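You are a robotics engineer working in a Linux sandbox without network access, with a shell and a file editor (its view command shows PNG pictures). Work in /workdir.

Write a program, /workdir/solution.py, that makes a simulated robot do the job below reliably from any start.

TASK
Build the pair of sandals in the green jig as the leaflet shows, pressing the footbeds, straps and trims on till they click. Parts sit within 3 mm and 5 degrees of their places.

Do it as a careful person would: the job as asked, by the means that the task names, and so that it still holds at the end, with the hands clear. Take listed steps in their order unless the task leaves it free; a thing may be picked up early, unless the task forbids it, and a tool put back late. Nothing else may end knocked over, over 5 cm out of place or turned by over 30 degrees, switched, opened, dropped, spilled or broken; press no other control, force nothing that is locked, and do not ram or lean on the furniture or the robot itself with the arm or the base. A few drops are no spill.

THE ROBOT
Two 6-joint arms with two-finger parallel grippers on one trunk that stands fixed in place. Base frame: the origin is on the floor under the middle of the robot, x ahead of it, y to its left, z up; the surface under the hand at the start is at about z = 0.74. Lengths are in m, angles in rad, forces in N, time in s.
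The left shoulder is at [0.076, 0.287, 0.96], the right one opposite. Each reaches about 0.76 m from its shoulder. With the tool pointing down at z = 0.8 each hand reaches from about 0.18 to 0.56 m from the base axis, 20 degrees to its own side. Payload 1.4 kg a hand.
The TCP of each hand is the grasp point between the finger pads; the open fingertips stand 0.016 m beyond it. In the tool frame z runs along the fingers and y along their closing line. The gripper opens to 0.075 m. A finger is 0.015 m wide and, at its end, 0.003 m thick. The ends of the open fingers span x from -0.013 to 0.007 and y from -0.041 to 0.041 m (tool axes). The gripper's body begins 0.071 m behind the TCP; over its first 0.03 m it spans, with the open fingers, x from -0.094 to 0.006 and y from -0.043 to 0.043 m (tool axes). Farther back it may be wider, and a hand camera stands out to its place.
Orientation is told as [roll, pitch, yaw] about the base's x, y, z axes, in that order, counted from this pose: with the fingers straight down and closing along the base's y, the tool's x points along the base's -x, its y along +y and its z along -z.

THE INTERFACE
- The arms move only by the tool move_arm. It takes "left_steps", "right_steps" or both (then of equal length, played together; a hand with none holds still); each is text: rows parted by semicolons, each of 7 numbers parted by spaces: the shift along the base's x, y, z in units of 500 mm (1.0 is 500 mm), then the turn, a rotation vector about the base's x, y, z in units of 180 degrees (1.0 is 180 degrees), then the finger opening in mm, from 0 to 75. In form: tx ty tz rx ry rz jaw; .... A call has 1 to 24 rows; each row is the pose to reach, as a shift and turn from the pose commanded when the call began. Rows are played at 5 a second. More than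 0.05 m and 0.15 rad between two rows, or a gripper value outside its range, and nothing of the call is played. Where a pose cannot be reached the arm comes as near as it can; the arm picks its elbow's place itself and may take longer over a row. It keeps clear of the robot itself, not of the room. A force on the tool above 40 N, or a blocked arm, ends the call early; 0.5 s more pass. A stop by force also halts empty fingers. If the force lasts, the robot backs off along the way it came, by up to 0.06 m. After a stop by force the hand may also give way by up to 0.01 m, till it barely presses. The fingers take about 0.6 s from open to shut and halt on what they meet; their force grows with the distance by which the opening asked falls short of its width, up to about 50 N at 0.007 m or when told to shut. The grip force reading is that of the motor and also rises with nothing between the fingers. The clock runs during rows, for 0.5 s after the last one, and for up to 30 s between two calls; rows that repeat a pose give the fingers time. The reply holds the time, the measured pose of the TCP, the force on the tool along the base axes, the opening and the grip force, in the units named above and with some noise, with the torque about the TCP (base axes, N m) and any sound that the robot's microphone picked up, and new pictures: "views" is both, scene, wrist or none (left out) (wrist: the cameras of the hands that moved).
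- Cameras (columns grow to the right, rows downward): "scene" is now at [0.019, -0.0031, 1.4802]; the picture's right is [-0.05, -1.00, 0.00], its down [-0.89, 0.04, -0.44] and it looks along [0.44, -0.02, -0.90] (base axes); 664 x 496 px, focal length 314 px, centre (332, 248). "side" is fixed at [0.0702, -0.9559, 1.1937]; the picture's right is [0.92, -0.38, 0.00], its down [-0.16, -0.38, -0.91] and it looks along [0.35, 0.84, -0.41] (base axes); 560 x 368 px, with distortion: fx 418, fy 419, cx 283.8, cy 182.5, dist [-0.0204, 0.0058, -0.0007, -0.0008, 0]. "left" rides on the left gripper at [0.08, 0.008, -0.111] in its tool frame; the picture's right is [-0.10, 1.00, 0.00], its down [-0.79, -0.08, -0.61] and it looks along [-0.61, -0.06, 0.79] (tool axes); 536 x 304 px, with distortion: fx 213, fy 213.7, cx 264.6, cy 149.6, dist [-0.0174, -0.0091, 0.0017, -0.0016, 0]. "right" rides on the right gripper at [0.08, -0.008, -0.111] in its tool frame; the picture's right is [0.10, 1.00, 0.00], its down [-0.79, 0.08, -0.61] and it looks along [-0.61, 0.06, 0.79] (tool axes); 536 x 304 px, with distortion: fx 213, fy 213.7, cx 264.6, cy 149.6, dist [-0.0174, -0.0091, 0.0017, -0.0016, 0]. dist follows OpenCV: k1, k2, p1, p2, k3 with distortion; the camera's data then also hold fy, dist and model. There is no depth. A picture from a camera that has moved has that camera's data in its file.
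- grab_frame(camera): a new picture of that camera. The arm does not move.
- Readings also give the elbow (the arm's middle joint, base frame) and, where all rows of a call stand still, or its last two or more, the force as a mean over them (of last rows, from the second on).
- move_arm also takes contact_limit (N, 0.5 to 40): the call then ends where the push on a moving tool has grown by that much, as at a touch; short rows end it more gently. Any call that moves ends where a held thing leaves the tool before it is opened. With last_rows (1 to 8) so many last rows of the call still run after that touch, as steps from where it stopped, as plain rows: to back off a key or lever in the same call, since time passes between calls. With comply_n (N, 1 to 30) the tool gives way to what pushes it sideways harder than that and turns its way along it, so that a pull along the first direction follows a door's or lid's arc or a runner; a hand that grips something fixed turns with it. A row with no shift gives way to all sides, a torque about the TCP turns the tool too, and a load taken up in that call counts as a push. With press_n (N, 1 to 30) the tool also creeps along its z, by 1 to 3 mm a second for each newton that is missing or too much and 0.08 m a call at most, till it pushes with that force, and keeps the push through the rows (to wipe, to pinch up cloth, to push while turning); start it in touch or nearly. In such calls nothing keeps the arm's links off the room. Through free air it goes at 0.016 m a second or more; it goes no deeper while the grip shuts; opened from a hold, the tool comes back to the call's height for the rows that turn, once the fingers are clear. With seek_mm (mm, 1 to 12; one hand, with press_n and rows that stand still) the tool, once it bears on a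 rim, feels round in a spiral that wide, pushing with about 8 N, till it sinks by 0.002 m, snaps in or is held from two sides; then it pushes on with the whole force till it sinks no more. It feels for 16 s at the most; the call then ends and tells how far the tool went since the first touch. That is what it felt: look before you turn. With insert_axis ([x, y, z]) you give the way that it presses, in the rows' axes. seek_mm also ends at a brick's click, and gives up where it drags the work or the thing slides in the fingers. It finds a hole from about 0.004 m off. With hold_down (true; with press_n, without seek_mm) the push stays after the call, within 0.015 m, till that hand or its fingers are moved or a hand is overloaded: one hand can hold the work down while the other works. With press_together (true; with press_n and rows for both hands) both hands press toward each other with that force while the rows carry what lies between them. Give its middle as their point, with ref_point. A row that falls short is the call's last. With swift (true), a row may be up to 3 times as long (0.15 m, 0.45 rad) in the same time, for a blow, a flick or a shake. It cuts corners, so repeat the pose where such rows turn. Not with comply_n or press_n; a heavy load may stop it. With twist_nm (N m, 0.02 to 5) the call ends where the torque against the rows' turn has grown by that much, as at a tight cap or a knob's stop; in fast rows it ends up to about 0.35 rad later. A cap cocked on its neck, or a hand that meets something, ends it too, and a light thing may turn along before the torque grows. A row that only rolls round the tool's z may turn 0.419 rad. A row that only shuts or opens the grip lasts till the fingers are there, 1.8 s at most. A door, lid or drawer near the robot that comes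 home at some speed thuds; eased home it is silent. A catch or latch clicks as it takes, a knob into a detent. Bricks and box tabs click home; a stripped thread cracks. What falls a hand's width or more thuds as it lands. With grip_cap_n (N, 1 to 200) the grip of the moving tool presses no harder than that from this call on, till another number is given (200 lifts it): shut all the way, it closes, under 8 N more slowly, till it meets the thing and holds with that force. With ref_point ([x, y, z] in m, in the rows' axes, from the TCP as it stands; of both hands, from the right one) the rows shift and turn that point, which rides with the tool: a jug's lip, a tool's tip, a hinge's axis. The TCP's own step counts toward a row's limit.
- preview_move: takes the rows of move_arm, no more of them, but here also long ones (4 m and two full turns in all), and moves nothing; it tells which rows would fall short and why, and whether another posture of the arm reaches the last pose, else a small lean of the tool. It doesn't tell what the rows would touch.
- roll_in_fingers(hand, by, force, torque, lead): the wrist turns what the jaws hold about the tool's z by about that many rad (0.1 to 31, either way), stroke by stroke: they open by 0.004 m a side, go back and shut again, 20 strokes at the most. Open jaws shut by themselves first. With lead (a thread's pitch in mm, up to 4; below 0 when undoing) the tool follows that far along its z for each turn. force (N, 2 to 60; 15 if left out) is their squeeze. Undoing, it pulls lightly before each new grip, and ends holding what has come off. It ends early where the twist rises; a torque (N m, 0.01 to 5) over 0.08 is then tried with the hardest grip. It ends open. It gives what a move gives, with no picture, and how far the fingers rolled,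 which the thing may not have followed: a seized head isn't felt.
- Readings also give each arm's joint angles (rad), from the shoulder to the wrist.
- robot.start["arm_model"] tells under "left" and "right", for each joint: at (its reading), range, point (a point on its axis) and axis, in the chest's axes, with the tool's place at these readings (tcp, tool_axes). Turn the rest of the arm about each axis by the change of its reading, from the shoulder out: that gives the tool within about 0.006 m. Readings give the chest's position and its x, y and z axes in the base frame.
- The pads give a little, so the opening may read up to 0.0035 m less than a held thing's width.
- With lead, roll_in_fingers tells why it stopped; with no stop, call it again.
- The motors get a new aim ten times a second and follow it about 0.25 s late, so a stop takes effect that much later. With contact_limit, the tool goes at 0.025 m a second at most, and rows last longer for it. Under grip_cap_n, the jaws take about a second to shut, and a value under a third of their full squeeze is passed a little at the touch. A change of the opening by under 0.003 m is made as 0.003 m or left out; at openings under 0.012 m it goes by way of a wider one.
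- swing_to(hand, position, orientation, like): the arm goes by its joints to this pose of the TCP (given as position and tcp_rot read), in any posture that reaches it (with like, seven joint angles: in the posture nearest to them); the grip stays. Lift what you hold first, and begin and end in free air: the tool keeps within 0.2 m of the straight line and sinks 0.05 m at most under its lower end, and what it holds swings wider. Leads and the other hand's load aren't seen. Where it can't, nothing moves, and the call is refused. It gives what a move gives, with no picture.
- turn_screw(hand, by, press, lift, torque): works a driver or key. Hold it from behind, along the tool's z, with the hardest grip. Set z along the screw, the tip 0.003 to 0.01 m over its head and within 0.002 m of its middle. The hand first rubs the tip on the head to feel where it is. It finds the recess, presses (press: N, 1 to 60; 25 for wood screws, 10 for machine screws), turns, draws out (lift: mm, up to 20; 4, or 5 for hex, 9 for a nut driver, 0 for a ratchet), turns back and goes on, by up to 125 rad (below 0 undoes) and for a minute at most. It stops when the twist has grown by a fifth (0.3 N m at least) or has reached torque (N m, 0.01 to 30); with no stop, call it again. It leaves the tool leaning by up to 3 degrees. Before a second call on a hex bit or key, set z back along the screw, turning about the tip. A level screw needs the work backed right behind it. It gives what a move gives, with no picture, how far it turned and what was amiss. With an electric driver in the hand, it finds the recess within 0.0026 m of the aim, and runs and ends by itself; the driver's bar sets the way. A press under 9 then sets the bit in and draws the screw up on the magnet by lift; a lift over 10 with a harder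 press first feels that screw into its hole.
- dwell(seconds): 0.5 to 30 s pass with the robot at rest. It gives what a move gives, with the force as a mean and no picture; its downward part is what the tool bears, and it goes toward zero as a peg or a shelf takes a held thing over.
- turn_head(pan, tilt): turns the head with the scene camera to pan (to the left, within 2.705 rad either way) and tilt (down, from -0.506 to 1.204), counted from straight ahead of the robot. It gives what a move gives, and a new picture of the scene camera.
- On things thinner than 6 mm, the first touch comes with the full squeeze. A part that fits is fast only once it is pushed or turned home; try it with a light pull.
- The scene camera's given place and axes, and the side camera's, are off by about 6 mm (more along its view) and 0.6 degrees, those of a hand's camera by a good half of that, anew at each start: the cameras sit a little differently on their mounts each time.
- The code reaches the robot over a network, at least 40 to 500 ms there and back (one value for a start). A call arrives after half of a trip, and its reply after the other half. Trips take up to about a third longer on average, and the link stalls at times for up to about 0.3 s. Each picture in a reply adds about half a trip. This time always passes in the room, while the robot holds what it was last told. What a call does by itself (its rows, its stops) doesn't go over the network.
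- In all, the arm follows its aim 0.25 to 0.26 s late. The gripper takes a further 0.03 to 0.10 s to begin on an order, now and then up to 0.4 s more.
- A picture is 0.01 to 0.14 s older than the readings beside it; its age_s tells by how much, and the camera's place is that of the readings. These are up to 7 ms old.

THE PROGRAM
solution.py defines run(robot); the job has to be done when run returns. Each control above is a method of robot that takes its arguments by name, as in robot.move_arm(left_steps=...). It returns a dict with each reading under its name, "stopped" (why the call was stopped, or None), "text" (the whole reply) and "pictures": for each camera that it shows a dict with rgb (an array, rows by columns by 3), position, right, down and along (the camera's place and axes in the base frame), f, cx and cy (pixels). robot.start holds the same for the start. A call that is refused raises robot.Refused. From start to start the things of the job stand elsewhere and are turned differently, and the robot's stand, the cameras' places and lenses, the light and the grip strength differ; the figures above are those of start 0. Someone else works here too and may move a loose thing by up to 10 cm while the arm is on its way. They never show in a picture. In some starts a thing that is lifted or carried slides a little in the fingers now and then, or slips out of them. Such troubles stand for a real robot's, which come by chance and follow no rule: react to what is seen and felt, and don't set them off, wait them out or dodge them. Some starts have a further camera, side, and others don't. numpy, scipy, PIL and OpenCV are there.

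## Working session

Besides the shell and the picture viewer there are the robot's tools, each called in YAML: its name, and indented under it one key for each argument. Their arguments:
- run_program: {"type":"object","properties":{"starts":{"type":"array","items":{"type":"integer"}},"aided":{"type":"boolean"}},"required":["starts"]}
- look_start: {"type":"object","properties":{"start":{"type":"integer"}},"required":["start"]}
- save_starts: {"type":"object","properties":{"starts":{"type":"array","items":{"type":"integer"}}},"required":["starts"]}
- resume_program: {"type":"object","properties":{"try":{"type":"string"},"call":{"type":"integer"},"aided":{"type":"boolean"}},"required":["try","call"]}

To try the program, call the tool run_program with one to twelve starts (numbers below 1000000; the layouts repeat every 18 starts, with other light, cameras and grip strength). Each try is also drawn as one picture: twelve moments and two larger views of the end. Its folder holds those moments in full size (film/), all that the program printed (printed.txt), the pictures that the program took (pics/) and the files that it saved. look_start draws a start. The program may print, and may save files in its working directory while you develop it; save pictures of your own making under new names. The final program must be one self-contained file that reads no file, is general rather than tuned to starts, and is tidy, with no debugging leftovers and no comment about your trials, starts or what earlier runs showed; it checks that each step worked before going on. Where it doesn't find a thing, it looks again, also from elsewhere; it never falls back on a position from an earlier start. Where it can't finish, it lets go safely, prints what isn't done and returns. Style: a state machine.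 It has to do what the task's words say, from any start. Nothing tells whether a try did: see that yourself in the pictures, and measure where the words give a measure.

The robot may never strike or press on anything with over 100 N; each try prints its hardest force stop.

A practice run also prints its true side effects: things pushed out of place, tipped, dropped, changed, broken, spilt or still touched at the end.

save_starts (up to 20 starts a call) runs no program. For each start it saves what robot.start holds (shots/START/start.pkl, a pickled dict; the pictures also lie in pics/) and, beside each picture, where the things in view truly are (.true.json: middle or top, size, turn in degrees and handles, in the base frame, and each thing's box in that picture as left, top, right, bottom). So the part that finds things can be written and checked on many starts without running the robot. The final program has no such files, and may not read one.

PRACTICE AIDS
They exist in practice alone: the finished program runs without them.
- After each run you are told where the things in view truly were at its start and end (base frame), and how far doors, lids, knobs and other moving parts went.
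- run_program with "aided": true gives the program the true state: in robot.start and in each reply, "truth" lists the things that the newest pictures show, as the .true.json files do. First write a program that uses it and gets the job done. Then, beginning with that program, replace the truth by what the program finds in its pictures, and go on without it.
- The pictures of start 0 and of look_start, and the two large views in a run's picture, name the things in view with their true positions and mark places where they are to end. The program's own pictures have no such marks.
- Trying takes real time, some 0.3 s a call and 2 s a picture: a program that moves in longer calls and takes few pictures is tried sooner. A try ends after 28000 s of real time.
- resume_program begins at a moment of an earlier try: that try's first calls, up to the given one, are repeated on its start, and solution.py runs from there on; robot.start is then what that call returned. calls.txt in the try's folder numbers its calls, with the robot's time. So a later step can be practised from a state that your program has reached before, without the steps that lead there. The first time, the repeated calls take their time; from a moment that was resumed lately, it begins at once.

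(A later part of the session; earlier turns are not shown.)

```bash
cd /workdir && cat src/k_states.py
```

```text
# ---------------------------------------------------------------- the job

ENTRIES = {"outsole": 5, "cork": 26, "footbed": 6} | dict.fromkeys(STRAPS, TAB) | dict.fromkeys(TRIMS, POST)
SNAPPING = KINDS[2:]
LEANING, PUSHES = 6, (11, 16, 22, 28, 34)


class Assembly:
    """The state machine. Each state is a method that acts, checks, and returns the next state."""

    PATIENCE = 12

    def __init__(self, robot):
        self.rig = Rig(robot)
        self.pilot, self.arms = Pilot(self.rig), self.rig.arms
        self.place = self.spots = self.unseen = self.lost = None
        self.arm = self.part = self.side = self.pick = self.step = None
        self.early, self.taboos, self.aim = False, [], np.zeros(2)
        self.setbacks = self.looks = self.pushes = self.snaps = 0

    def run(self):
        state = self.survey
        while state:
            try:
                state = state()
            except (Trouble, self.rig.robot.Refused) as trouble:
                print(f"Setback: {trouble}")
                self.setbacks += 1
                state = None if state == self.finish else self.finish if self.setbacks > self.PATIENCE else self.recover
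        self.report()

    @property
    def hold(self):
        return self.pilot.hold

    @property
    def goal(self):
        return self.place.place_of(self.part.kind, self.side)

    @property
    def snapped(self):
        return self.rig.snaps > self.snaps

    def space(self, without, finished=False):
        """The room for the hands as it is, or as it will be once the straps stand on the sandals."""
        return Space(self.arms, self.place.terrain(without, (*SOLE_HEIGHTS, *STRAPS) if finished else None), self.taboos)

    def planner(self, grasps=None):
        part = self.part
        held = [self.hold.grasp._replace(tool=invert(self.hold.relative), cost=np.inf)] if self.hold else []
        return Planner(self.space([part], self.early and part.kind in TRIMS), self.place.bench, part, self.goal,
                       grasps or grasps_of(*part.identity) + held)

    def travel(self, arm, tool):
        """Moves one hand far; the other one makes room unless it holds the part."""
        self.pilot.terrain = self.place.terrain()
        if not (self.hold and self.hold.arm is not arm):
            self.pilot.park(self.arms[-arm.side])
        self.pilot.travel(arm, tool)

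    def venture(self, arm, tool, height=HOVER):
        """Travels to above a pose; should the step fail there, the next plan prefers another pose."""
        self.taboos.append((arm.side, tool))
        self.travel(arm, hovering(tool, height))

    # -- getting to know the bench

    def survey(self):
        for arm in self.arms.values():
            arm.find_fingers(self.rig.look(arm))
            self.pilot.park(arm)
        for pan, tilt in ((0.0, 1.0), (0.1, 0.9), (-0.1, 1.1)):
            picture = Picture(self.rig.call("turn_head", pan=pan, tilt=tilt)["pictures"]["scene"])
            jig = find_jig(picture)
            if jig is not None:
                self.place = Workplace(self.arms, picture, jig)
                self.place.observe(picture, tiles(picture))
                return self.calibrate
        raise Trouble("the jig is not to be seen")

    def calibrate(self):
        """Each hand looks at the jig from the postures that tell the most about its arm's errors."""
        calibration = self.place.calibration
        for arm in self.arms.values():
            for view in range(10):
                done = sum(sighting[0] is arm for sighting in calibration.sightings)
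                if done == 6:
                    break
                self.pilot.terrain = self.place.terrain()
                marks = apply(self.place.jig, level(circle(0.11, corners=16), 0))
                tools, shown = self.pilot.outlooks(arm, marks, 0.02 if done else 0.045)
                best = np.argsort(-shown.sum(1))[:40 if done else 1]
                self.travel(arm, max(tools[best], key=lambda tool: calibration.gain(arm, arm.rough_joints(tool))))
                self.place.locate(arm, self.rig.look(arm))
            else:
                raise Trouble(f"the {arm.name} camera does not find the jig")
        self.place.loose = []
        self.place.map_bench(self.overview())
        self.widen_search()
        return self.search

    def overview(self):
        """Parks the arms, and looks over the whole bench with the head."""
        for arm in self.arms.values():
            self.pilot.park(arm)
        picture = Picture(self.rig.robot.grab_frame(camera="scene")["pictures"]["scene"])
        doubt = reframe(invert(self.place.jig) @ picture.pose) @ spread((5, 5, 8), 0.5)
        found = hunt(picture, self.place.work(), self.place.jig, doubt, 0.6, tries=10)
        if found.support > 0.4:
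            picture.pose = self.place.jig @ invert(found.pose) @ picture.pose
        self.place.observe(picture, tiles(picture))
        return picture

    def widen_search(self):
        """Weighs each spot of the bench by how likely an unseen part lies there."""
        self.spots = Terrain.grid()[64:300:8, 100:620:8].reshape(-1, 3)
        x, y = apply(invert(self.place.jig), self.spots)[:, :2].T
        self.unseen = np.where((abs(y) < 0.62) & (x > -0.27) & (x < 0.2), np.where(x < -0.03, 1, 0.2), 0)
        self.unseen[(abs(x) < 0.13) & (abs(y) < 0.12)] = 0
        self.unseen *= np.where(abs(y) < 0.45, 1, 0.3)
        if self.lost:
            self.unseen += 300 * np.exp(-(norm((self.spots - self.lost.centre)[:, :2]) / 0.11) ** 2)
        self.looks = 0

    def search(self):
        """Looks with the hands' cameras where nothing has been seen closely, till all parts are known."""
        if not self.place.missing() or self.looks >= 12:
            return self.choose
        self.looks += 1
        self.pilot.terrain = self.place.terrain()
        options = []
        for arm in self.arms.values():
            tools, shown = self.pilot.outlooks(arm, self.spots, 0.03)
            gains = shown @ self.unseen * (1 if arm.side in self.pilot.parked else 1.5)
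            options.append((gains.max(), arm, tools[gains.argmax()], shown[gains.argmax()]))
        _, arm, tool, shown = max(options, key=lambda option: option[0])
        arm.jaw = WIDEST
        self.travel(arm, tool)
        picture = self.rig.scan(arm)
        self.place.observe(picture, tiles(picture), self.place.missing())
        if self.lost and self.lost.identity in self.place.missing():
            self.place.rummage(picture, self.lost.identity, self.lost.centre)
        self.unseen[shown] *= np.where(self.unseen[shown] > 2, 0.3, 0.1)
        return self.search

    # -- fetching a part

    def choose(self):
        """Takes the next step of the leaflet, with the part and the sandal that are easiest."""
        kinds = [kind for kind in KINDS if any(kind not in built for built in self.place.built.values())]
        if not kinds:
            return self.finish
        for self.part, self.side, self.early, way in self.options(kinds[0]):
            self.pick = way(self.planner())
            if self.pick:
                self.arm = self.pick.arm
                return self.approach
        self.overview()
        self.widen_search()
        self.setbacks += 1
        raise Trouble(f"no {kinds[0]} is found within reach")

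    def options(self, kind):
        """What may be done next, the most pressing first: part, sandal, whether it is too early, and the way to plan."""
        due = [(part, side) for part in self.place.loose if part.kind == kind or {part.kind, kind} <= set(TRIMS)
               for side in self.place.sides_for(part)]
        due.sort(key=lambda option: (not option[0].stray, KINDS.index(option[0].kind), option[0] is not self.part,
                                     option[1] != getattr(self.arm, "side", 1)))
        others = [part for part in self.place.loose if all(part is not option[0] for option in due)]
        later = self.space(self.place.loose, finished=True)
        yield from self.clearings(part for part in others if self.place.on_jig(part.centre) or part.kind in TRIMS
                                  and not np.isfinite(later.takings(part.pose, grasps_of(*part.identity))).any())
        for stray in sorted({part.stray for part, _ in due}, reverse=True):
            chosen = [(part, side) for part, side in due if part.stray == stray]
            yield from ((part, side, False, Planner.best_pick) for part, side in chosen)
            yield from ((part, side, False, Planner.best_drag) for part, side in chosen if kind in ("cork", "footbed", *TRIMS))
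            self.setbacks += 1
            yield from self.clearings(other for other in self.place.loose if any(other.crowds(part) for part, _ in chosen))

    def clearings(self, parts):
        """Options that only move parts to a better spot: out of the way, or from where the straps would shut them in."""
        for part in parts:
            yield part, self.place.sides_for(part)[0], True, lambda plan: plan.early_pick(self.space([plan.part]))

    def approach(self):
        """Hovers over the part, and makes sure that it lies there as thought."""
        arm, expected, grasp = self.arm, self.part, self.pick.grasp
        arm.jaw = grasp.opening
        self.venture(arm, expected.pose @ grasp.tool)
        picture = self.rig.scan(arm)
        self.place.observe(picture, expected.centre[None, :2])
        found = [part for part in self.place.loose if part.identity == expected.identity and part.overlaps(expected)]
        if not found:
            self.lose(expected.pose)
            self.place.observe(picture, tiles(picture), [expected.identity])
            raise Trouble(f"the {expected.kind} is not where it was seen")
        self.part = found[0]
        change = misfit(expected.kind, expected.pose, self.part.pose)
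        if norm(change[:3]) > 0.008 or norm(change[3:]) > 6 * DEG:
            self.taboos.pop()
            return self.choose
        self.part.pose = expected.pose @ from_vector(change)
        small = self.part.kind in TRIMS and not self.part.stray
        return self.drag if self.pick.slide else self.take_trim if small else self.take

    def lose(self, placement):
        """Notes that the part is no longer known, and where it was last."""
        self.place.forget(self.part)
        self.lost, self.pilot.hold = Part(*self.part.identity, placement), None
        self.widen_search()

    def drag(self):
        """Draws a part nearer with the fingertips on its top."""
        arm, tool = self.arm, self.part.pose @ self.pick.grasp.tool
        self.rig.steer(arm, hovering(tool, 6 * MM), 3 * MM, 3 * MM)
        self.rig.stroke(arm, tool, np.linspace(0, self.pick.slide, 20), LEANING)
        way = offset(tool, arm.tool)
        self.rig.glide(arm, hovering(arm.tool), 0.015)
        self.part.pose = shift(*way[:2]) @ self.part.pose
        self.setbacks += 1
        return self.choose

    def take(self):
        arm, part, grasp = self.arm, self.part, self.pick.grasp
        self.rig.steer(arm, hovering(part.pose @ grasp.tool, 0.018), across=2 * MM, upright=4 * MM)
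        lying = self.find_lying(part.pose, (2, 2, 1), (0.5, 0.5, 2))
        self.rig.lower(arm, lying @ grasp.tool, 0.006)
        self.seize(lying)
        return self.lift

    def take_trim(self):
        """A trim's distance from the camera is best known while it still lies on the bench."""
        arm, part, grasp = self.arm, self.part, self.pick.grasp
        self.rig.steer(arm, hovering(part.pose @ grasp.tool, 0.014), across=2 * MM, upright=4 * MM)
        lying = self.find_lying(part.pose, (3, 3, 0.1), (0.1, 0.1, 3))
        self.rig.lower(arm, lying @ grasp.tool, 0.004)
        self.seize(lying)
        squared = part.kind == "buckle" and not grasp.fitting_cost
        yaw = heading(arm.tool @ invert(grasp.tool) if squared else lying)
        lying = self.find_lying(shift(*self.hold.pose[:2, 3], TABLE) @ turn(z=yaw), (1.5, 1.5, 0.1), (0.1, 0.1, 0.5 if squared else 2))
        self.hold.taken = self.hold.relative = invert(arm.tool) @ lying
        return self.lift

    def find_lying(self, placement, shifts, turns):
        """The part's pose, as the hand sees it from close by."""
        found = fit([self.rig.look(self.arm)], [(self.part.shape, SAME)], placement, upright_spread(placement, shifts, turns),
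                    self.arm.fingers + self.place.around(self.part), shaded=True)
        return found.pose if found.support > CLEAR[self.part.kind] else placement

    def seize(self, placement):
        """Grips the part where it lies; it is left there if the fingers do not stand as they should."""
        self.close(self.arm, self.pick.grasp, placement)
        if not self.hold.firm:
            self.let_go(self.arm, self.pick.grasp.opening)
            self.lose(placement)
            raise Trouble(f"the {self.arm.name} hand has missed the {self.part.kind}")

    def close(self, arm, grasp, placement):
        """Shuts the fingers on the part, gently at first, as they draw it to their middle."""
        relative = invert(arm.tool) @ placement
        for opening, force in ((grasp.width + 4 * MM, 10), (0, 10), (0, 200)):
            try:
                self.rig.grip(arm, opening, force)
            except Trouble:
                self.rig.take_stock(arm)
        self.place.forget(self.part)
        self.pilot.hold = Hold(arm, self.part, grasp, shift(y=-(relative @ grasp.tool)[1, 3]) @ relative)

    def lift(self):
        """Lifts the part; one that lies partly under the robot's stand is drawn out on the way."""
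        hold = self.hold
        half, full = hovering(hold.arm.tool, HOVER / 2), hovering(hold.arm.tool)
        x, y, _ = apply(half @ hold.relative, hold.shape.points).T
        out = shift(max(STAND[1, 0] + 0.015 - x[abs(y) < STAND[1, 1] + 0.015].min(initial=1), 0))
        self.rig.glide(hold.arm, [half, out @ half, out @ full], 0.015)
        return self.inspect

    def inspect(self):
        """Finds how the part sits in the fingers, and plans the way on from there."""
        hold = self.hold
        if not hold.firm or not hold.find(self.rig.look(hold.arm)):
            self.put_aside()
            raise Trouble(f"the {hold.kind} is not held as it should be")
        self.step = self.planner().next_step(hold.arm.side, self.early or hold.spent)
        if self.step is None:
            self.put_aside()
            raise Trouble(f"there is no way to go on with the {hold.kind}")
        self.pushes, self.snaps = 0, self.rig.snaps
        return {"fit": self.bring, "rest": self.rest, "pass": self.hand_over}[self.step.action]

    def put_aside(self):
        """Sets whatever is between the fingers down on a bare spot, and lets go."""
        arm, hold = self.hold.arm, self.hold
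        tool = self.planner().last_resort(arm, hold.pose) if arm.opening > 0.6 * MM else None
        if tool is not None:
            self.travel(arm, hovering(tool))
            self.rig.glide(arm, tool, 0.01, free=False)
        self.lose(hold.pose)
        self.let_go(arm, hold.grasp.opening)

    def let_go(self, arm, opening):
        self.rig.grip(arm, opening)
        self.pilot.hold = None
        self.rig.glide(arm, hovering(arm.tool), 0.01)

    # -- changing the grasp

    def rest(self):
        hold, spot = self.hold, self.step.pose
        self.venture(hold.arm, spot @ invert(hold.relative))
        hold.find(self.rig.look(hold.arm))
        self.rig.glide(hold.arm, hovering(spot @ invert(hold.relative), 0.01))
        self.rig.glide(hold.arm, shift(z=-3 * MM) @ spot @ invert(hold.relative), 0.005, free=False)
        self.let_go(hold.arm, hold.grasp.opening)
        self.part = Part(self.part.kind, self.part.side, spot, self.part.score, 2 * MM)
        self.place.loose.append(self.part)
        return self.choose

    def hand_over(self):
        hold, grasp = self.hold, self.step.grasp
        giver, taker = hold.arm, self.arms[-hold.arm.side]
        self.venture(giver, self.step.pose @ invert(hold.relative), 0)
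        hold.find(self.rig.look(giver))
        taker.jaw = grasp.opening
        self.venture(taker, hold.pose @ grasp.tool @ shift(z=-HOVER), 0)
        offered = [(hold.shape, SAME), *fingers(invert(hold.relative), giver.opening)]
        seen = hunt(self.rig.look(taker), offered, hold.pose, spread(4, 2), 0.6, taker.fingers, 10)
        if seen.support < 0.3:
            raise Trouble(f"the {taker.name} hand does not see the {self.part.kind} in the other one")
        self.rig.steer(taker, seen.pose @ grasp.tool @ shift(z=-0.025), 2 * MM, 3 * MM)
        seen = fit([self.rig.look(taker)], offered, seen.pose, spread(1.5, 1), taker.fingers, shaded=True)
        self.rig.steer(taker, seen.pose @ grasp.tool, 1.5 * MM, 1.5 * MM, pace=0.008)
        self.close(taker, grasp, seen.pose)
        self.arm = taker
        if not self.hold.firm:
            self.pilot.hold = hold
            self.rig.grip(taker, grasp.opening)
            self.rig.glide(taker, taker.tool @ shift(z=-HOVER), 0.01)
            raise Trouble(f"the {taker.name} hand has missed the {self.part.kind}")
        self.rig.grip(giver, hold.grasp.opening)
        self.rig.glide(giver, giver.tool @ shift(z=-HOVER), 0.012)
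        self.pilot.park(giver)
        return self.inspect

    # -- building it in

    @property
    def target(self):
        """The part's place, turned as the plan has it."""
        return min(self.goal @ symmetries(self.part.kind), key=lambda place: abs(place - self.step.pose)[:3, :3].sum())

    def over(self, height):
        """The tool's pose that holds the part this many mm over the point aimed at."""
        return self.target @ shift(*self.aim, height * MM) @ invert(self.hold.relative)

    def measure(self):
        """Finds hand, sandal and held part in one picture; returns how the part stands to its place."""
        hold = self.hold
        picture = self.rig.look(hold.arm)
        self.place.locate(hold.arm, picture, [(hold.shape, hold.relative)])
        if self.place.built[self.side]:
            self.place.find_sandal(picture, self.side, [hold.body, *hold.arm.fingers])
        hold.find(picture, self.place.work(self.place.jig))
        return invert(self.target) @ hold.pose

    def bring(self):
        arm, entry = self.hold.arm, ENTRIES[self.part.kind]
        self.aim = self.hold.best_aim()
        self.venture(arm, self.over(0), (entry + 35) * MM)
        self.rig.steer(arm, self.over(entry + 14), 3 * MM, 4 * MM)
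        self.measure()
        return self.align

    def align(self):
        hold, entry = self.hold, ENTRIES[self.part.kind]
        self.rig.steer(hold.arm, self.over(entry + 7), 1.5 * MM, 2.5 * MM)
        self.measure()
        if hold.spent or not hold.firm:
            self.rig.glide(hold.arm, self.over(entry + 35))
            raise Trouble(f"the {hold.kind} does not go into its place in this grasp")
        self.rig.steer(hold.arm, self.over(entry + 3), 0.8 * MM, 2 * MM)
        return self.insert

    def insert(self):
        """Lets the part straight down; where it stands on a rim, a light push may still slip it in."""
        hold, entry = self.hold, ENTRIES[self.part.kind]
        self.rig.glide(hold.arm, self.over(min(entry - 6, 0.6 * entry)), 0.002, free=False)
        if (invert(self.target) @ hold.pose)[2, 3] > (entry - 4) * MM:
            self.rig.bear_down(hold.arm, self.over(0), 4)
        if not self.entered():
            return self.withdraw
        if hold.kind in SNAPPING:
            return self.press
        self.rig.glide(hold.arm, self.over(-4), 0.004, free=False)
        return self.release

    def entered(self):
        """Whether the held part has gone in, with all of its underside."""
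        if self.snapped:
            return True
        standing, points = self.measure(), self.hold.shape.points
        highest = apply(standing, points[points[:, 2] < 0.5 * MM])[:, 2].max()
        entry = ENTRIES[self.part.kind]
        return norm(standing[:2, 3]) < 5 * MM and highest < max(0.75 * entry, entry - 4) * MM

    def withdraw(self):
        hold = self.hold
        hold.missed(invert(self.target) @ hold.arm.tool)
        self.rig.glide(hold.arm, self.over(ENTRIES[hold.kind] + 10), 0.005, free=False)
        self.aim = hold.best_aim()
        return self.align

    def push_home(self, arm, tool):
        """Pushes in short strokes, harder each time, till the part snaps in, the hand slips or the arm can do no more."""
        try:
            self.rig.bear_down(arm, tool, LEANING)
            start = arm.tool
            for force in PUSHES:
                if not self.snapped and norm(offset(start, arm.tool)[:3]) < 6 * MM:
                    self.rig.bear_down(arm, tool, force, LEANING)
            self.rig.bear_down(arm, tool, 1)
        except Trouble:
            self.rig.take_stock(arm)

    def press(self):
        self.push_home(self.hold.arm, self.over(0))
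        return self.release if self.snapped or self.part.kind not in TRIMS and self.entered() else self.withdraw

    def release(self):
        hold = self.hold
        self.part = Part(*self.part.identity, hold.pose, 1, 1 * MM, stray=True)
        self.place.loose.append(self.part)
        self.let_go(hold.arm, hold.grasp.loosened)
        return self.verify

    def find_in_place(self):
        """Finds the part that has been let go on its sandal; returns whether it did."""
        arm, part = self.arm, self.part
        picture = self.rig.look(arm)
        self.place.locate(arm, picture, [(part.shape, invert(arm.tool) @ self.goal)])
        found = hunt(picture, [(part.shape, SAME)], self.goal, spread(2, 2), 0.7,
                     arm.fingers + self.place.work(self.place.jig), 8, shaded=True)
        part.pose = found.pose
        return found.support > CLEAR[part.kind]

    def verify(self):
        """Looks whether the part sits in its place; one that has not snapped in is pushed again."""
        part, seen = self.part, self.find_in_place()
        miss = misfit(part.kind, self.goal, part.pose)
        beside = norm(miss[:2]) > (5 if part.kind == "cork" else 2.5) * MM
        if not self.snapped and (not seen or beside or miss[2] > 4 * MM or norm(miss[3:5]) > 4 * DEG):
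            if not seen:
                self.lose(self.goal)
            raise Trouble(f"the {part.kind} does not sit in its place")
        if part.kind in SNAPPING and not self.snapped:
            return self.push
        if part.kind == "outsole":
            self.place.outsoles[self.side] = self.place.outsoles[self.side] @ from_vector(miss * (1, 1, 0, 0, 0, 1))
        self.place.forget(part)
        self.place.built[self.side].append(part.kind)
        self.setbacks, self.taboos, self.lost = 0, [], self.lost if self.place.missing() else None
        return self.search

    def push(self):
        """Pushes a part home with the fingertips, in the posture in which an arm is strongest."""
        pick = self.planner(touches_of(*self.part.identity)).best_push()
        self.pushes += 1
        if not pick or self.pushes > 2:
            raise Trouble(f"the {self.part.kind} has not snapped in")
        self.arm = arm = pick.arm
        arm.jaw = pick.grasp.opening
        self.venture(arm, self.goal @ pick.grasp.tool)
        self.rig.steer(arm, shift(z=0.018) @ self.goal @ pick.grasp.tool, 2 * MM, 3 * MM)
        tool = (self.part.pose if self.find_in_place() else self.goal) @ pick.grasp.tool
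        self.rig.steer(arm, shift(z=5 * MM) @ tool, 0.8 * MM, 2.5 * MM)
        self.rig.glide(arm, shift(z=-5 * MM) @ tool, 0.003, free=False)
        self.push_home(arm, tool)
        self.let_go(arm, arm.jaw)
        return self.verify

    # -- trouble, and the end

    def recover(self):
        for arm in self.arms.values():
            if arm.adrift:
                self.rig.take_stock(arm)
                self.rig.glide(arm, shift(z=0.03) @ arm.tool, 0.01, free=False)
        if self.place is None:
            return self.survey
        if self.unseen is None:
            return self.calibrate
        return self.inspect if self.hold else self.search

    def finish(self):
        if self.hold:
            self.put_aside()
        if self.place:
            self.pilot.terrain = self.place.terrain()
        for arm in self.arms.values():
            self.pilot.park(arm)

    def report(self):
        left = [f"{NAMES[side]} {kind}" for kind in KINDS for side in SIDES
                if not self.place or kind not in self.place.built[side]]
        print("Not built in: " + ", ".join(left) if left else "Both sandals are built.")


def run(robot):
    Assembly(robot).run()
```

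```bash
cd /workdir && cat src/j_world.py src/f_finder.py
```

```text
# ---------------------------------------------------------------- what is known of the bench

STOCK = {(kind, side): 1 for kind in SOLE_HEIGHTS for side in SIDES} | {(kind, 1): 2 for kind in (*STRAPS, *TRIMS)}
# The share of a part's edges that a picture must bear out: to trust a pose, and to tell the part from bare bench.
CLEAR = dict.fromkeys(KINDS, 0.5) | dict.fromkeys(TRIMS, 0.35)
PRESENT = dict.fromkeys(SOLE_HEIGHTS, 0.43) | dict.fromkeys(STRAPS, 0.5) | dict.fromkeys(TRIMS, 0.58)


class Hold:
    """A part in a hand, with its pose in the tool's frame as it was taken and as it was last seen."""

    def __init__(self, arm, part, grasp, relative):
        self.arm, self.kind, self.shape, self.grasp = arm, part.kind, part.shape, grasp
        self.taken = self.relative = relative
        self.slid, self.misses = part.stray, []

    @property
    def pose(self):
        return self.arm.tool @ self.relative

    @property
    def body(self):
        return self.shape, self.pose

    @property
    def sight(self):
        """The direction from the part to the hand's camera, in the part's frame."""
        way = (invert(self.taken) @ self.arm.mount)[:3, 3]
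        return way / norm(way)

    @property
    def firm(self):
        width = self.grasp.width
        return max(width - 8 * MM, 0.6 * MM) < self.arm.opening < min(width + 6 * MM, 2.2 * width)

    @property
    def spent(self):
        """Whether the part had better be set down and taken anew."""
        return len(self.misses) >= 6 or self.slid and self.kind in TRIMS

    def best_aim(self):
        """Where the part most likely goes in, given where it has not; its distance from the camera is least sure."""
        points = np.moveaxis(np.mgrid[-24:25, -24:25], 0, -1) * 0.25 * MM
        doubt = (0.8 ** 2 * np.eye(2) + 1.6 ** 2 * np.outer(self.sight[:2], self.sight[:2])) * MM ** 2
        chance = np.exp(-(points @ np.linalg.inv(doubt) * points).sum(-1) / 2)
        for tool in self.misses:
            chance *= 1 - 0.85 * np.exp(-(norm(points - (tool @ self.relative)[:2, 3]) / (1.3 * MM)) ** 4)
        return points.reshape(-1, 2)[ndimage.gaussian_filter(chance, 3).argmax()]

    def missed(self, tool):
        """Notes the tool's pose, told from the part's place; a trim that stands on its post shows its distance."""
        self.misses.append(tool)
        too_high = (tool @ self.relative)[2, 3] - POST * MM
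        if self.kind in TRIMS and abs(too_high) < 3 * MM:
            step = np.clip(too_high / self.sight[2] / (0.5 + len(self.misses)), -3 * MM, 3 * MM)
            self.taken = self.relative = self.relative @ shift(*-step * self.sight)

    def find(self, picture, others=()):
        """Finds the part between the fingers; a trim is too small to show its tilt, and tells its distance only slowly."""
        bodies, others, frame = [(self.shape, SAME)], self.arm.fingers + list(others), self.arm.tool @ self.taken
        doubt = wide = reframe(invert(self.taken)) @ spread((2, 0.7, 2), (1.5, 4, 2))
        if self.kind in TRIMS:
            doubt = spread(1.5, 0.3)
            doubt[:3] -= (0.85 if self.misses else 0.1) * np.outer(self.sight, self.sight) @ doubt[:3]
        found = fit([picture], bodies, frame, doubt, others, shaded=True)
        if found.support < (0.55 if self.kind in TRIMS else 0.65):
            other = hunt(picture, bodies, frame, 3 * wide, 0.7, others, 12, shaded=True)
            if other.support > found.support + 0.15:
                found, self.taken, self.slid = other, invert(self.arm.tool) @ other.pose, True
        if found.support > CLEAR[self.kind]:
            self.relative = invert(self.arm.tool) @ found.pose
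            self.taken = self.relative if self.kind in TRIMS else self.taken
        return found.support > CLEAR[self.kind]


class Workplace:
    """The jig, the parts that lie loose, and those that are built in."""

    def __init__(self, arms, picture, jig):
        self.calibration = Calibration(list(arms.values()), jig)
        self.loose, self.built = [], {side: [] for side in SIDES}
        self.outsoles = {side: shift(y=side * SANDAL_SPACING * MM) for side in SIDES}
        self.map_bench(picture)

    def map_bench(self, picture):
        self.bench = Bench(picture)
        self.bench.explain(JIG, self.jig)

    @property
    def jig(self):
        return self.calibration.jig

    def place_of(self, kind, side):
        return self.jig @ self.outsoles[side] @ seat(kind)

    def sandal(self, side, kinds=None):
        """The parts of a sandal, in the frame of its outsole."""
        return [(shape_of(kind, side), seat(kind)) for kind in kinds or self.built[side]]

    def work(self, frame=SAME, kinds=None, sides=SIDES):
        """The jig with what is built on it."""
        return [(JIG, frame)] + [(shape, frame @ self.outsoles[side] @ placement)
                                 for side in sides for shape, placement in self.sandal(side, kinds)]

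    def terrain(self, without=(), kinds=None):
        loose = [part.body for part in self.loose if part not in without]
        return Terrain(self.bench.ground, self.work(self.jig, kinds) + loose)

    def on_jig(self, points, margin=0.0):
        return (abs(apply(invert(self.jig), points)[..., :2]) < np.add((0.135, 0.125), margin)).all(-1).any()

    def around(self, part):
        """All that is known to stand on the bench, but for one part."""
        return self.work(self.jig) + [other.body for other in self.loose if other is not part]

    def forget(self, part):
        self.loose = [other for other in self.loose if other is not part]

    def due(self, kind, side):
        """How many such parts are still to be built in."""
        return sum(kind not in self.built[one] for one in ([side] if kind in SOLE_HEIGHTS else SIDES))

    def sides_for(self, part):
        """The sandals that a part may go to; of two like parts, the one more to the left goes to the left."""
        sides = [side for side in ([part.side] if part.kind in SOLE_HEIGHTS else SIDES) if part.kind not in self.built[side]]
        twins = [other for other in self.loose if other.identity == part.identity and other is not part]
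        return [1 if part.centre[1] > twins[0].centre[1] else -1] if twins and len(sides) == 2 else sides

    def missing(self):
        return [identity for identity in STOCK
                if sum(part.identity == identity for part in self.loose) < self.due(*identity)]

    def review(self, picture, part):
        """A known part as a picture shows it: found again, gone (None), or unchanged where it can't tell."""
        eye, stray = picture.pose[:3, 3], part.stray or self.on_jig(part.points, -12 * MM)
        nearer = [other.body for other in self.loose if norm(other.centre - eye) < norm(part.centre - eye)]
        view = picture if stray else picture.without(nearer + self.work(self.jig)[1:])
        shown = view.shows(part.points).mean()
        if shown < 0.4 or view.grain(part.centre) > max(1.1 * part.grain, 1.3 * MM):
            return part
        if stray:
            again = examine_stray(view, part, self.around(part), 6)
            return again if again.score > 0 else part if shown < 0.6 or evidence(view, part, self.around(part)) > 0.15 else None
        again = examine(view, part, 5)
        if again.score > -0.06 or again.support > 0.7:
            return again
        edges = fit([view], [(part.shape, SAME)], part.pose, upright_spread(part.pose, (4, 4, 0.1), (0.1, 0.1, 4)),
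                    count=200, shaded=True)
        if edges.support > PRESENT[part.kind] and again.grain < 1.3 * MM:
            return Part(*part.identity, edges.pose, 0, again.grain)
        return part if again.score > -0.15 or again.support > 0.55 or shown < 0.6 else None

    def observe(self, picture, centres, wanted=None):
        """Checks the known loose parts, and looks for others around these points."""
        before, due = self.loose, [identity for identity in STOCK if self.due(*identity)]
        known = list(filter(None, [self.review(picture, part) for part in before]))
        strays = [part for part in known if part.stray]
        found = [part for part in find_parts(picture, wanted or due, centres)
                 if not self.on_jig(part.centre) and not any(map(part.overlaps, strays))]
        unsure = [part for part in known if part in before
                  and any(part.identity == new.identity and part.overlaps(new) and new.grain < 1.3 * part.grain for new in found)]
        merged = strays + distinct([part for part in found + known if part not in unsure + strays])
        self.loose = [part for identity in due
                      for part in [part for part in merged if part.identity == identity][:self.due(*identity)]]
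        for part in self.loose:
            self.bench.explain(*part.body)

    def rummage(self, picture, identity, where):
        """Looks for a part that has fallen near a point, on whatever it may have come to lie."""
        centres = sorted(tiles(picture), key=lambda centre: norm(centre - where[:2]))[:5]
        centres = [centre for centre in centres if norm(centre - where[:2]) < 0.15]
        centres = [where[:2]] if centres and identity[0] in SOLE_HEIGHTS else centres
        others = self.around(None)
        found = [examine_stray(picture, guess, others)
                 for guess in stray_guesses(picture, identity, centres, np.arange(5) * 12 * MM)]
        self.loose += sorted([part for part in found if part.score > 0], key=lambda part: -part.score)[:1]

    def locate(self, arm, picture, others=()):
        """Sets a hand's pose right by how its camera sees the jig; returns whether it did."""
        calibration, arm.local = self.calibration, SAME
        picture.pose = arm.tool @ arm.mount
        before = arm.fingers + [(shape, arm.tool @ relative) for shape, relative in others]
        if sum(sighting[0] is arm for sighting in calibration.sightings) < 2:
            found = hunt(picture, self.work(), self.jig, calibration.doubt(arm) * 1.5, 0.7, before)
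        else:
            found = fit([picture], self.work(), self.jig, calibration.doubt(arm) * 3, before, count=700)
        if found.support < 0.5 or found.length < 100:
            return False
        seen = invert(arm.tool) @ found.pose
        calibration.add(arm, picture, found)
        arm.local = self.jig @ invert(seen) @ invert(arm.tool)
        picture.pose = arm.tool @ arm.mount
        return True

    def find_sandal(self, picture, side, others):
        """Follows the little play that a sandal has between the jig's pins."""
        found = fit([picture], self.sandal(side), self.jig @ self.outsoles[side], spread((1.2, 0.6, 0.01), (0.01, 0.01, 0.4)),
                    self.work(self.jig, sides=[-side]) + others, count=500)
        if found.support > 0.5:
            self.outsoles[side] = invert(self.jig) @ found.pose


class Pilot:
    """Takes the hands through free space."""

    def __init__(self, rig):
        self.rig, self.terrain, self.hold = rig, Terrain(np.full(Terrain.SIZE, TABLE, np.float32), []), None
        self.random = np.random.default_rng(0)
        self.parked = set()

    def shortfall(self, arm, postures):
        """By how much each posture lacks a wide berth."""
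        balls, lacks = arm.balls(postures), [0.015 - berth(arm.side, postures, arm.jaw or arm.opening)]
        other = self.rig.arms[-arm.side]
        near = other.balls(other.joints)
        if self.hold:
            load = carry(self.hold.relative, skin(self.hold.shape, 20 * MM))
            if self.hold.arm is arm:
                load = carry(arm.base @ chain(arm.side, postures + arm.errors[0])[0], load)
                balls = np.concatenate([balls, load], -2)
                lacks.append(0.015 - stand_gap(load, 0.06))
            else:
                near = np.vstack([near, carry(other.tool, load)])
        if other.side in self.parked:
            near = near[:10]
        return np.maximum(np.max([*lacks, 0.025 - gaps(balls, near), -self.terrain.clearance(balls, 0.014, 0.025)], 0), 0)

    def best_path(self, arm, paths):
        paths = np.array(paths)
        paths[:, 1:-1] = np.clip(paths[:, 1:-1], np.maximum(LOWEST + 0.05, (-9, -9, STRAIGHT_ELBOW + 0.45, -9, -9, -9)),
                                 HIGHEST - 0.05)
        costs = []
        for path in paths:
            lengths = norm(np.diff(path, axis=0) * (1, 1, 1, 0.5, 0.5, 0.3))
            postures = np.vstack([np.linspace(a, b, int(length / 0.04) + 2) for a, b, length in zip(path, path[1:], lengths)])
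            lack = self.shortfall(arm, postures)
            costs.append((lengths.sum() + 100 * lack.max() + 10 * lack.sum(), lack.max() - max(lack[0], lack[-1])))
        best = np.argmin(np.array(costs)[:, 0])
        return paths[best], costs[best][1]

    def travel(self, arm, tool):
        arm.local = SAME
        ends, goal = np.array([arm.tool, tool]), arm.joints_for(tool)
        paths = []
        for rise, least in itertools.product((0, 0.03, 0.07, 0.12, 0.18), (0, 0.25)):
            raised = ends.copy()
            raised[:, 0, 3] = np.where(abs(ends[:, 1, 3]) < STAND[1, 1], np.maximum(ends[:, 0, 3], least), ends[:, 0, 3])
            raised[:, 2, 3] = np.maximum(ends[:, 2, 3], ends[:, 2, 3].min() + rise)
            first, last = map(arm.joints_for, raised)
            paths.append(np.array([arm.joints, first, (first + last) / 2, last, goal]))
        path, lack = self.best_path(arm, paths)
        for width in (0.4, 0.25, 0.15):
            if lack > 2 * MM:
                detours = self.random.normal(size=(40, 5, 6)) * width * np.array([0, 0.25, 1, 0.25, 0])[:, None]
                path, lack = self.best_path(arm, [path, *paths, *(path + detours)])
        self.parked.discard(arm.side)
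        self.rig.sweep(arm, [arm.aim_for(posture) for posture in path[1:]])
        self.rig.arrive(arm)

    def park(self, arm):
        if arm.side not in self.parked:
            self.travel(arm, PARKED[arm.side])
            self.parked.add(arm.side)

    def outlooks(self, arm, points, spare, count=1500):
        """Free poses of a hand over the bench, and which of the points its camera has close in view from each."""
        low, high = (-1.2, 0.18, 0.86, -1.8, -0.45, -0.35), (1.2, 0.5, 1.05, 1.8, 0.8, 0.35)
        tools = np.array([shift(*LINKS[0, :2] * (1, arm.side)) @ turn(z=azimuth) @ shift(radius, 0, height) @ turn(z=yaw)
                          @ turn(roll, -tilt) @ DOWNWARD
                          for azimuth, radius, height, yaw, tilt, roll in self.random.uniform(low, high, (count, 6))])
        tools = tools[Space(self.rig.arms, self.terrain).cost(arm, tools, WIDEST, spare=spare) < 2.5]
        view, shown = copy.copy(arm.view), []
        for tool in tools:
            view.pose = tool @ arm.mount
            eye = view.pose[:3, 3]
            shown.append(view.shows(points, 12) & (norm(points - eye) < 0.36) & ~behind_stand(eye, points - (0.015, 0, 0)))
        return tools, np.array(shown).reshape(len(tools), len(points))


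# ---------------------------------------------------------------- finding parts on the bench

WHITENING = np.array([[0.3, 0.4, 0.3], [2.5, -2.5, 0], [0, 1.8, -1.8]], np.float32)
SHADOW = (-0.45, -0.48, -0.5, 0)
PASS_MARKS = dict(zip(KINDS, (0.62, 0.6, 0.62, 0.62, 0.58, 0.62, 0.6, 0.5, 0.68)))


def logarithm(colours):
    return np.log(colours).astype(np.float32) @ WHITENING.T


def blur(image, width):
    return cv2.GaussianBlur(image, (0, 0), max(width, 0.1), borderType=cv2.BORDER_REPLICATE)


def flatten(eye, points):
    """The spots of the bench that these points hide from an eye."""
    return eye[:2] + (points - eye)[..., :2] * (eye[2] - TABLE) / np.maximum(eye[2] - points[..., 2:], 0.02)


class Overhead:
    """A square patch of a picture laid flat on the bench, with slow changes of light taken out."""

    HALO = 8 * MM

    def __init__(self, picture, centre, size, pitch):
        self.eye, self.centre, self.pitch, self.size = picture.pose[:3, 3], centre, pitch, size
        steps = (np.arange(size) - size // 2) * pitch
        self.corner = np.asarray(centre) + steps[0]
        x, y = np.meshgrid(steps + centre[0], steps + centre[1])
        local = apply(invert(picture.pose), np.stack([x, y, np.full_like(x, TABLE)], -1))
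        pixels = picture.pixels(local)
        valid = (picture.sees(pixels) & (local[..., 2] > 0.03)).astype(np.float32)
        middle = size // 2
        grain = pitch / np.sqrt(abs(np.linalg.det([pixels[middle + 1, middle] - pixels[middle, middle],
                                                   pixels[middle, middle + 1] - pixels[middle, middle]])) + 1e-6)
        self.softness = np.hypot(min(0.7 * grain / pitch, 3), 0.7)
        self.seen = valid.mean()
        detail = self.seen_detail(blur(logarithm(picture.sample(pixels) + 8), 0.7), valid[..., None])
        self.spectra = self.transform(detail, (detail ** 2).sum(-1), valid)

    def seen_detail(self, colours, valid):
        slow = blur(colours * valid, self.HALO / self.pitch) / (blur(valid, self.HALO / self.pitch)[..., None] + 1e-6)
        return (colours - slow) * valid

    def due_detail(self, colours, cover):
        return colours - cv2.GaussianBlur(colours, (0, 0), self.HALO / self.pitch, borderType=cv2.BORDER_CONSTANT)

    def transform(self, *layers):
        return fft.rfft2(np.moveaxis(np.dstack(layers), -1, 0), (self.size, self.size))

    def template(self, shape, placement):
        """How the part would look here, the zone that tells of it, and the corner of both."""
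        points = apply(placement, shape.points)
        flat = flatten(self.eye, points)
        margin = 0.5 * self.HALO + 2 * self.pitch
        both = np.vstack([flat, points[:, :2]])
        corner = both.min(0) - margin
        size = np.clip((both.max(0) + margin - corner) / self.pitch + 1, 1, self.size).astype(int)
        canvas = np.zeros((2 * size[1], 2 * size[0], 4), np.float32)
        flat, below = np.split(np.rint((((both - corner) / self.pitch) * 2 + 0.5) * 16).astype(np.int32), 2)
        for triangle in below[shape.faces[shape.normals @ placement[2, :3] > 0.1]]:
            cv2.fillConvexPoly(canvas, triangle, SHADOW, cv2.LINE_8, 4)
        canvas = blur(canvas, 3 * MM / self.pitch)
        facing = ((shape.normals @ placement[:3, :3].T) * (self.eye - points[shape.faces[:, 0]])).sum(1) > 0
        order = np.flatnonzero(facing)[np.argsort(points[shape.faces[facing], 2].mean(1))]
        shades = np.c_[shape.shades(placement, self.eye)[order] - 1, np.ones(len(order))]
        for triangle, shade in zip(flat[shape.faces[order]], shades.tolist()):
            cv2.fillConvexPoly(canvas, triangle, shade, cv2.LINE_8, 4)
        canvas = cv2.resize(canvas, tuple(size.tolist()), interpolation=cv2.INTER_AREA)
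        detail = self.due_detail(logarithm(1 + 0.92 * blur(canvas[..., :3], self.softness)), canvas[..., 3])
        zone = np.minimum(blur(canvas[..., 3], 0.25 * margin / self.pitch + 0.5) * 5, 1)
        return detail, zone, corner

    def match(self, shape, placement):
        """Slides the part over the patch: the likeness (1 at best) at each place, and the first place's shift."""
        detail, zone, corner = self.template(shape, placement)
        own = (detail ** 2).sum(-1) * zone
        products = self.spectra * self.transform(detail * zone[..., None], zone, 0.6 * own).conj()
        shared, total = fft.irfft2([products[:-2].sum(0), products[-2:].sum(0)], (self.size, self.size))
        rows, columns = self.size + 1 - np.array(zone.shape)
        return (2 * shared / (total + 0.4 * own.sum()))[:rows, :columns], self.corner - corner


class Outlines(Overhead):
    """The same patch with only the run of its edges, which is the same whatever a part lies on."""

    def seen_detail(self, colours, valid):
        runs = ((np.gradient(colours, axis=0) + 1j * np.gradient(colours, axis=1)) ** 2).sum(-1)
        runs *= cv2.erode(valid, np.ones((3, 3))) / (abs(runs) + 0.003)
        return blur(np.dstack([runs.real, runs.imag]), 0.7)

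    def due_detail(self, colours, cover):
        return self.seen_detail(np.dstack([colours, 0.3 * blur(cover, self.softness)]), np.ones_like(cover))


def stances(kind):
    """The ways in which a part rests on the bench, each with the turn after which it looks the same."""
    if kind in STRAPS:
        lying = shift(z=STRAPS[kind].band / 2 * MM) @ turn(y=np.pi / 2) @ shift(z=-STRAPS[kind].crown / 2 * MM)
        return [(lying, 2 * np.pi), (np.eye(4), np.pi)]
    return [(np.eye(4), 2 * np.pi / SYMMETRY[kind])]


@dataclass(eq=False)
class Part:
    """A loose part; a stray one does not simply lie on the bench, but on, under or against something."""
    kind: str
    side: int
    pose: np.ndarray
    score: float = 0.0
    grain: float = 0.0
    support: float = 0.0
    stray: bool = False

    @property
    def identity(self):
        return self.kind, self.side

    @property
    def shape(self):
        return shape_of(self.kind, self.side)

    @property
    def body(self):
        return self.shape, self.pose

    @property
    def points(self):
        return apply(self.pose, self.shape.points)

    @property
    def centre(self):
        return (self.points.min(0) + self.points.max(0)) / 2

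    def crowds(self, other):
        """Whether another part is too close for fingers to come between."""
        return other is not self and gaps(*(carry(part.pose, skin(part.shape, 14 * MM)) for part in (self, other))) < 0.03

    def overlaps(self, other):
        hulls = [cv2.convexHull(part.points[:, :2].astype(np.float32) / MM) for part in (self, other)]
        return cv2.intersectConvexConvex(*hulls)[0] > 0.25 * min(map(cv2.contourArea, hulls))


def patch_for(kind):
    """The size and the pitch of the patches in which such a part is looked for."""
    return (120, 4 * MM) if kind in SOLE_HEIGHTS else (144, 2 * MM)


def matches(view, identity, stance, period):
    """The two places of a patch at which a part looks best, for each of its turns."""
    shape = shape_of(*identity)
    radius = norm(shape.points - shape.points.mean(0)).max()
    count = int(np.ceil(period * radius / (3.6 * view.pitch)))
    for yaw in np.arange(count if view.seen > 0.02 else 0) * period / count:
        placement = shift(*view.centre, TABLE) @ turn(z=yaw) @ stance
        likeness, first = view.match(shape, placement)
        parallax = 1 - 0.65 * (apply(placement, shape.points)[:, 2].max() - TABLE) / (view.eye[2] - TABLE)
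        for _ in range(2):
            best, place = cv2.minMaxLoc(likeness)[1::2]
            if best > 0.3:
                yield Part(*identity, shift(*(first + np.array(place) * view.pitch) * parallax) @ placement, best)
            cv2.circle(likeness, place, int(min(radius, 0.04) / view.pitch), 0, -1)


def candidates(picture, wanted, centre):
    """The likeliest places of each wanted (kind, side) within about 0.1 m of a point on the bench."""
    views = {patch: Overhead(picture, centre, *patch) for patch in {patch_for(kind) for kind, _ in wanted}}
    return [part for kind, side in wanted for way in stances(kind)
            for part in distinct(matches(views[patch_for(kind)], (kind, side), *way))[:3]]


def tiles(picture):
    """Points that divide what a picture shows of the bench into patches, each seen from about one direction."""
    height = picture.pose[2, 3] - TABLE
    spacing = np.clip(0.3 * height, 0.08, 0.16)
    centres = np.mgrid[0.15:0.63:spacing, -0.72:0.65:spacing].reshape(2, -1).T + spacing / 2
    nearby = level(centres, TABLE)[:, None] + level(circle(0.45 * spacing, corners=6), 0)
    return centres[picture.shows(nearby).any(1) & (norm(centres - picture.pose[:2, 3]) < max(1.35 * height, 0.3))]


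def distinct(parts):
    kept = []
    for part in sorted(parts, key=lambda part: -part.score + 40 * part.grain):
        if not any(part.overlaps(other) for other in kept):
            kept.append(part)
    return kept


def examine(picture, part, leeway=1.6):
    """Fits a part's edges, and rates it by these and by its likeness; above 0 is a pass."""
    leeway += 40 * (part.centre[2] - TABLE)
    doubt = upright_spread(part.pose, (leeway, leeway, 0.1), (0.1, 0.1, 4))
    found = fit([picture], [(part.shape, SAME)], part.pose, doubt, count=150)
    better = Part(part.kind, part.side, found.pose, grain=picture.grain(part.centre), support=found.support)
    flat = np.vstack([flatten(picture.pose[:3, 3], better.points), better.points[:, :2]])
    pitch = (2 if part.kind in SOLE_HEIGHTS else 1.25) * MM
    size = fft.next_fast_len(min(int((np.ptp(flat, axis=0).max() + 0.04) / pitch), 250), True)
    likeness, first = Overhead(picture, (flat.min(0) + flat.max(0)) / 2, size, pitch).match(part.shape, found.pose)
    column, row = np.maximum(np.rint(-first / pitch).astype(int) - 1, 0)
    better.score = (likeness[row:row + 3, column:column + 3].max(initial=0) + found.support) / 2 - PASS_MARKS[part.kind]
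    return better


def find_parts(picture, wanted, centres):
    """The parts that a picture shows near these points on the bench."""
    found = [part for centre in centres for part in candidates(picture, wanted, centre)]
    found = [examine(picture, part) for identity in wanted
             for part in distinct([part for part in found if part.identity == identity])[:7]]
    return distinct([part for part in found if picture.shows(part.points).mean() > 0.4
                     and part.score > (0.1 if part.kind in TRIMS and part.grain > 1.8 * MM else 0)])


def evidence(picture, part, others):
    """How much of the change of colour that a part would make among these others is there in the picture."""
    local = apply(invert(picture.pose), part.points)
    flat = local[:, :2] / np.maximum(local[:, 2:], 0.03)
    rays = level(np.random.default_rng(0).uniform(flat.min(0) - 0.02, flat.max(0) + 0.02, (2500, 2)), 1)
    rays = rays[picture.sees(picture.pixels(rays))]
    if len(rays) < 100:
        return 0.0
    without, including = (logarithm(cast(picture.pose, bodies, rays)[1]) for bodies in (others, [part.body, *others]))
    seen = logarithm(picture.sample(picture.pixels(rays)[:, None])[:, 0] + 8)
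    due, found = (change - change.mean(0) for change in (including - without, seen - without))
    return (due * found).sum() / ((due ** 2).sum() + 0.001 * len(rays))


def examine_stray(picture, part, others, tries=3):
    """Fits a part that may lie tilted among others; a score above 0 is a pass."""
    middle = shift(*part.shape.points.mean(0))
    doubt = upright_spread(part.pose, (4, 4, 6), (6, 6, 5))
    found = hunt(picture, [(part.shape, invert(middle))], part.pose @ middle, doubt, 0.7, others, tries)
    better = Part(*part.identity, found.pose @ invert(middle), 0, picture.grain(part.centre), found.support, True)
    if found.support > 0.4 and evidence(picture, better, others) > 0.45 and picture.shows(better.points).mean() > 0.5:
        better.score = found.support
    better.score -= 0.55
    return better


def stray_guesses(picture, identity, centres, heights, count=8):
    """Places at which a part's outline is seen near these points, had it come to lie at one of these heights."""
    found, kept = [], []
    for height, centre in itertools.product(heights, centres):
        lowered = copy.copy(picture)
        lowered.pose = shift(z=-height) @ picture.pose
        view = Outlines(lowered, centre, *patch_for(identity[0]))
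        found += [Part(*identity, shift(z=height) @ part.pose, part.score)
                  for way in stances(identity[0]) for part in matches(view, identity, *way)]
    for part in sorted(found, key=lambda part: -part.score):
        if len(kept) < count and all(norm(picture.project(part.points) - picture.project(other.points)).mean() > 10
                                     for other in kept):
            kept.append(part)
    return kept
```

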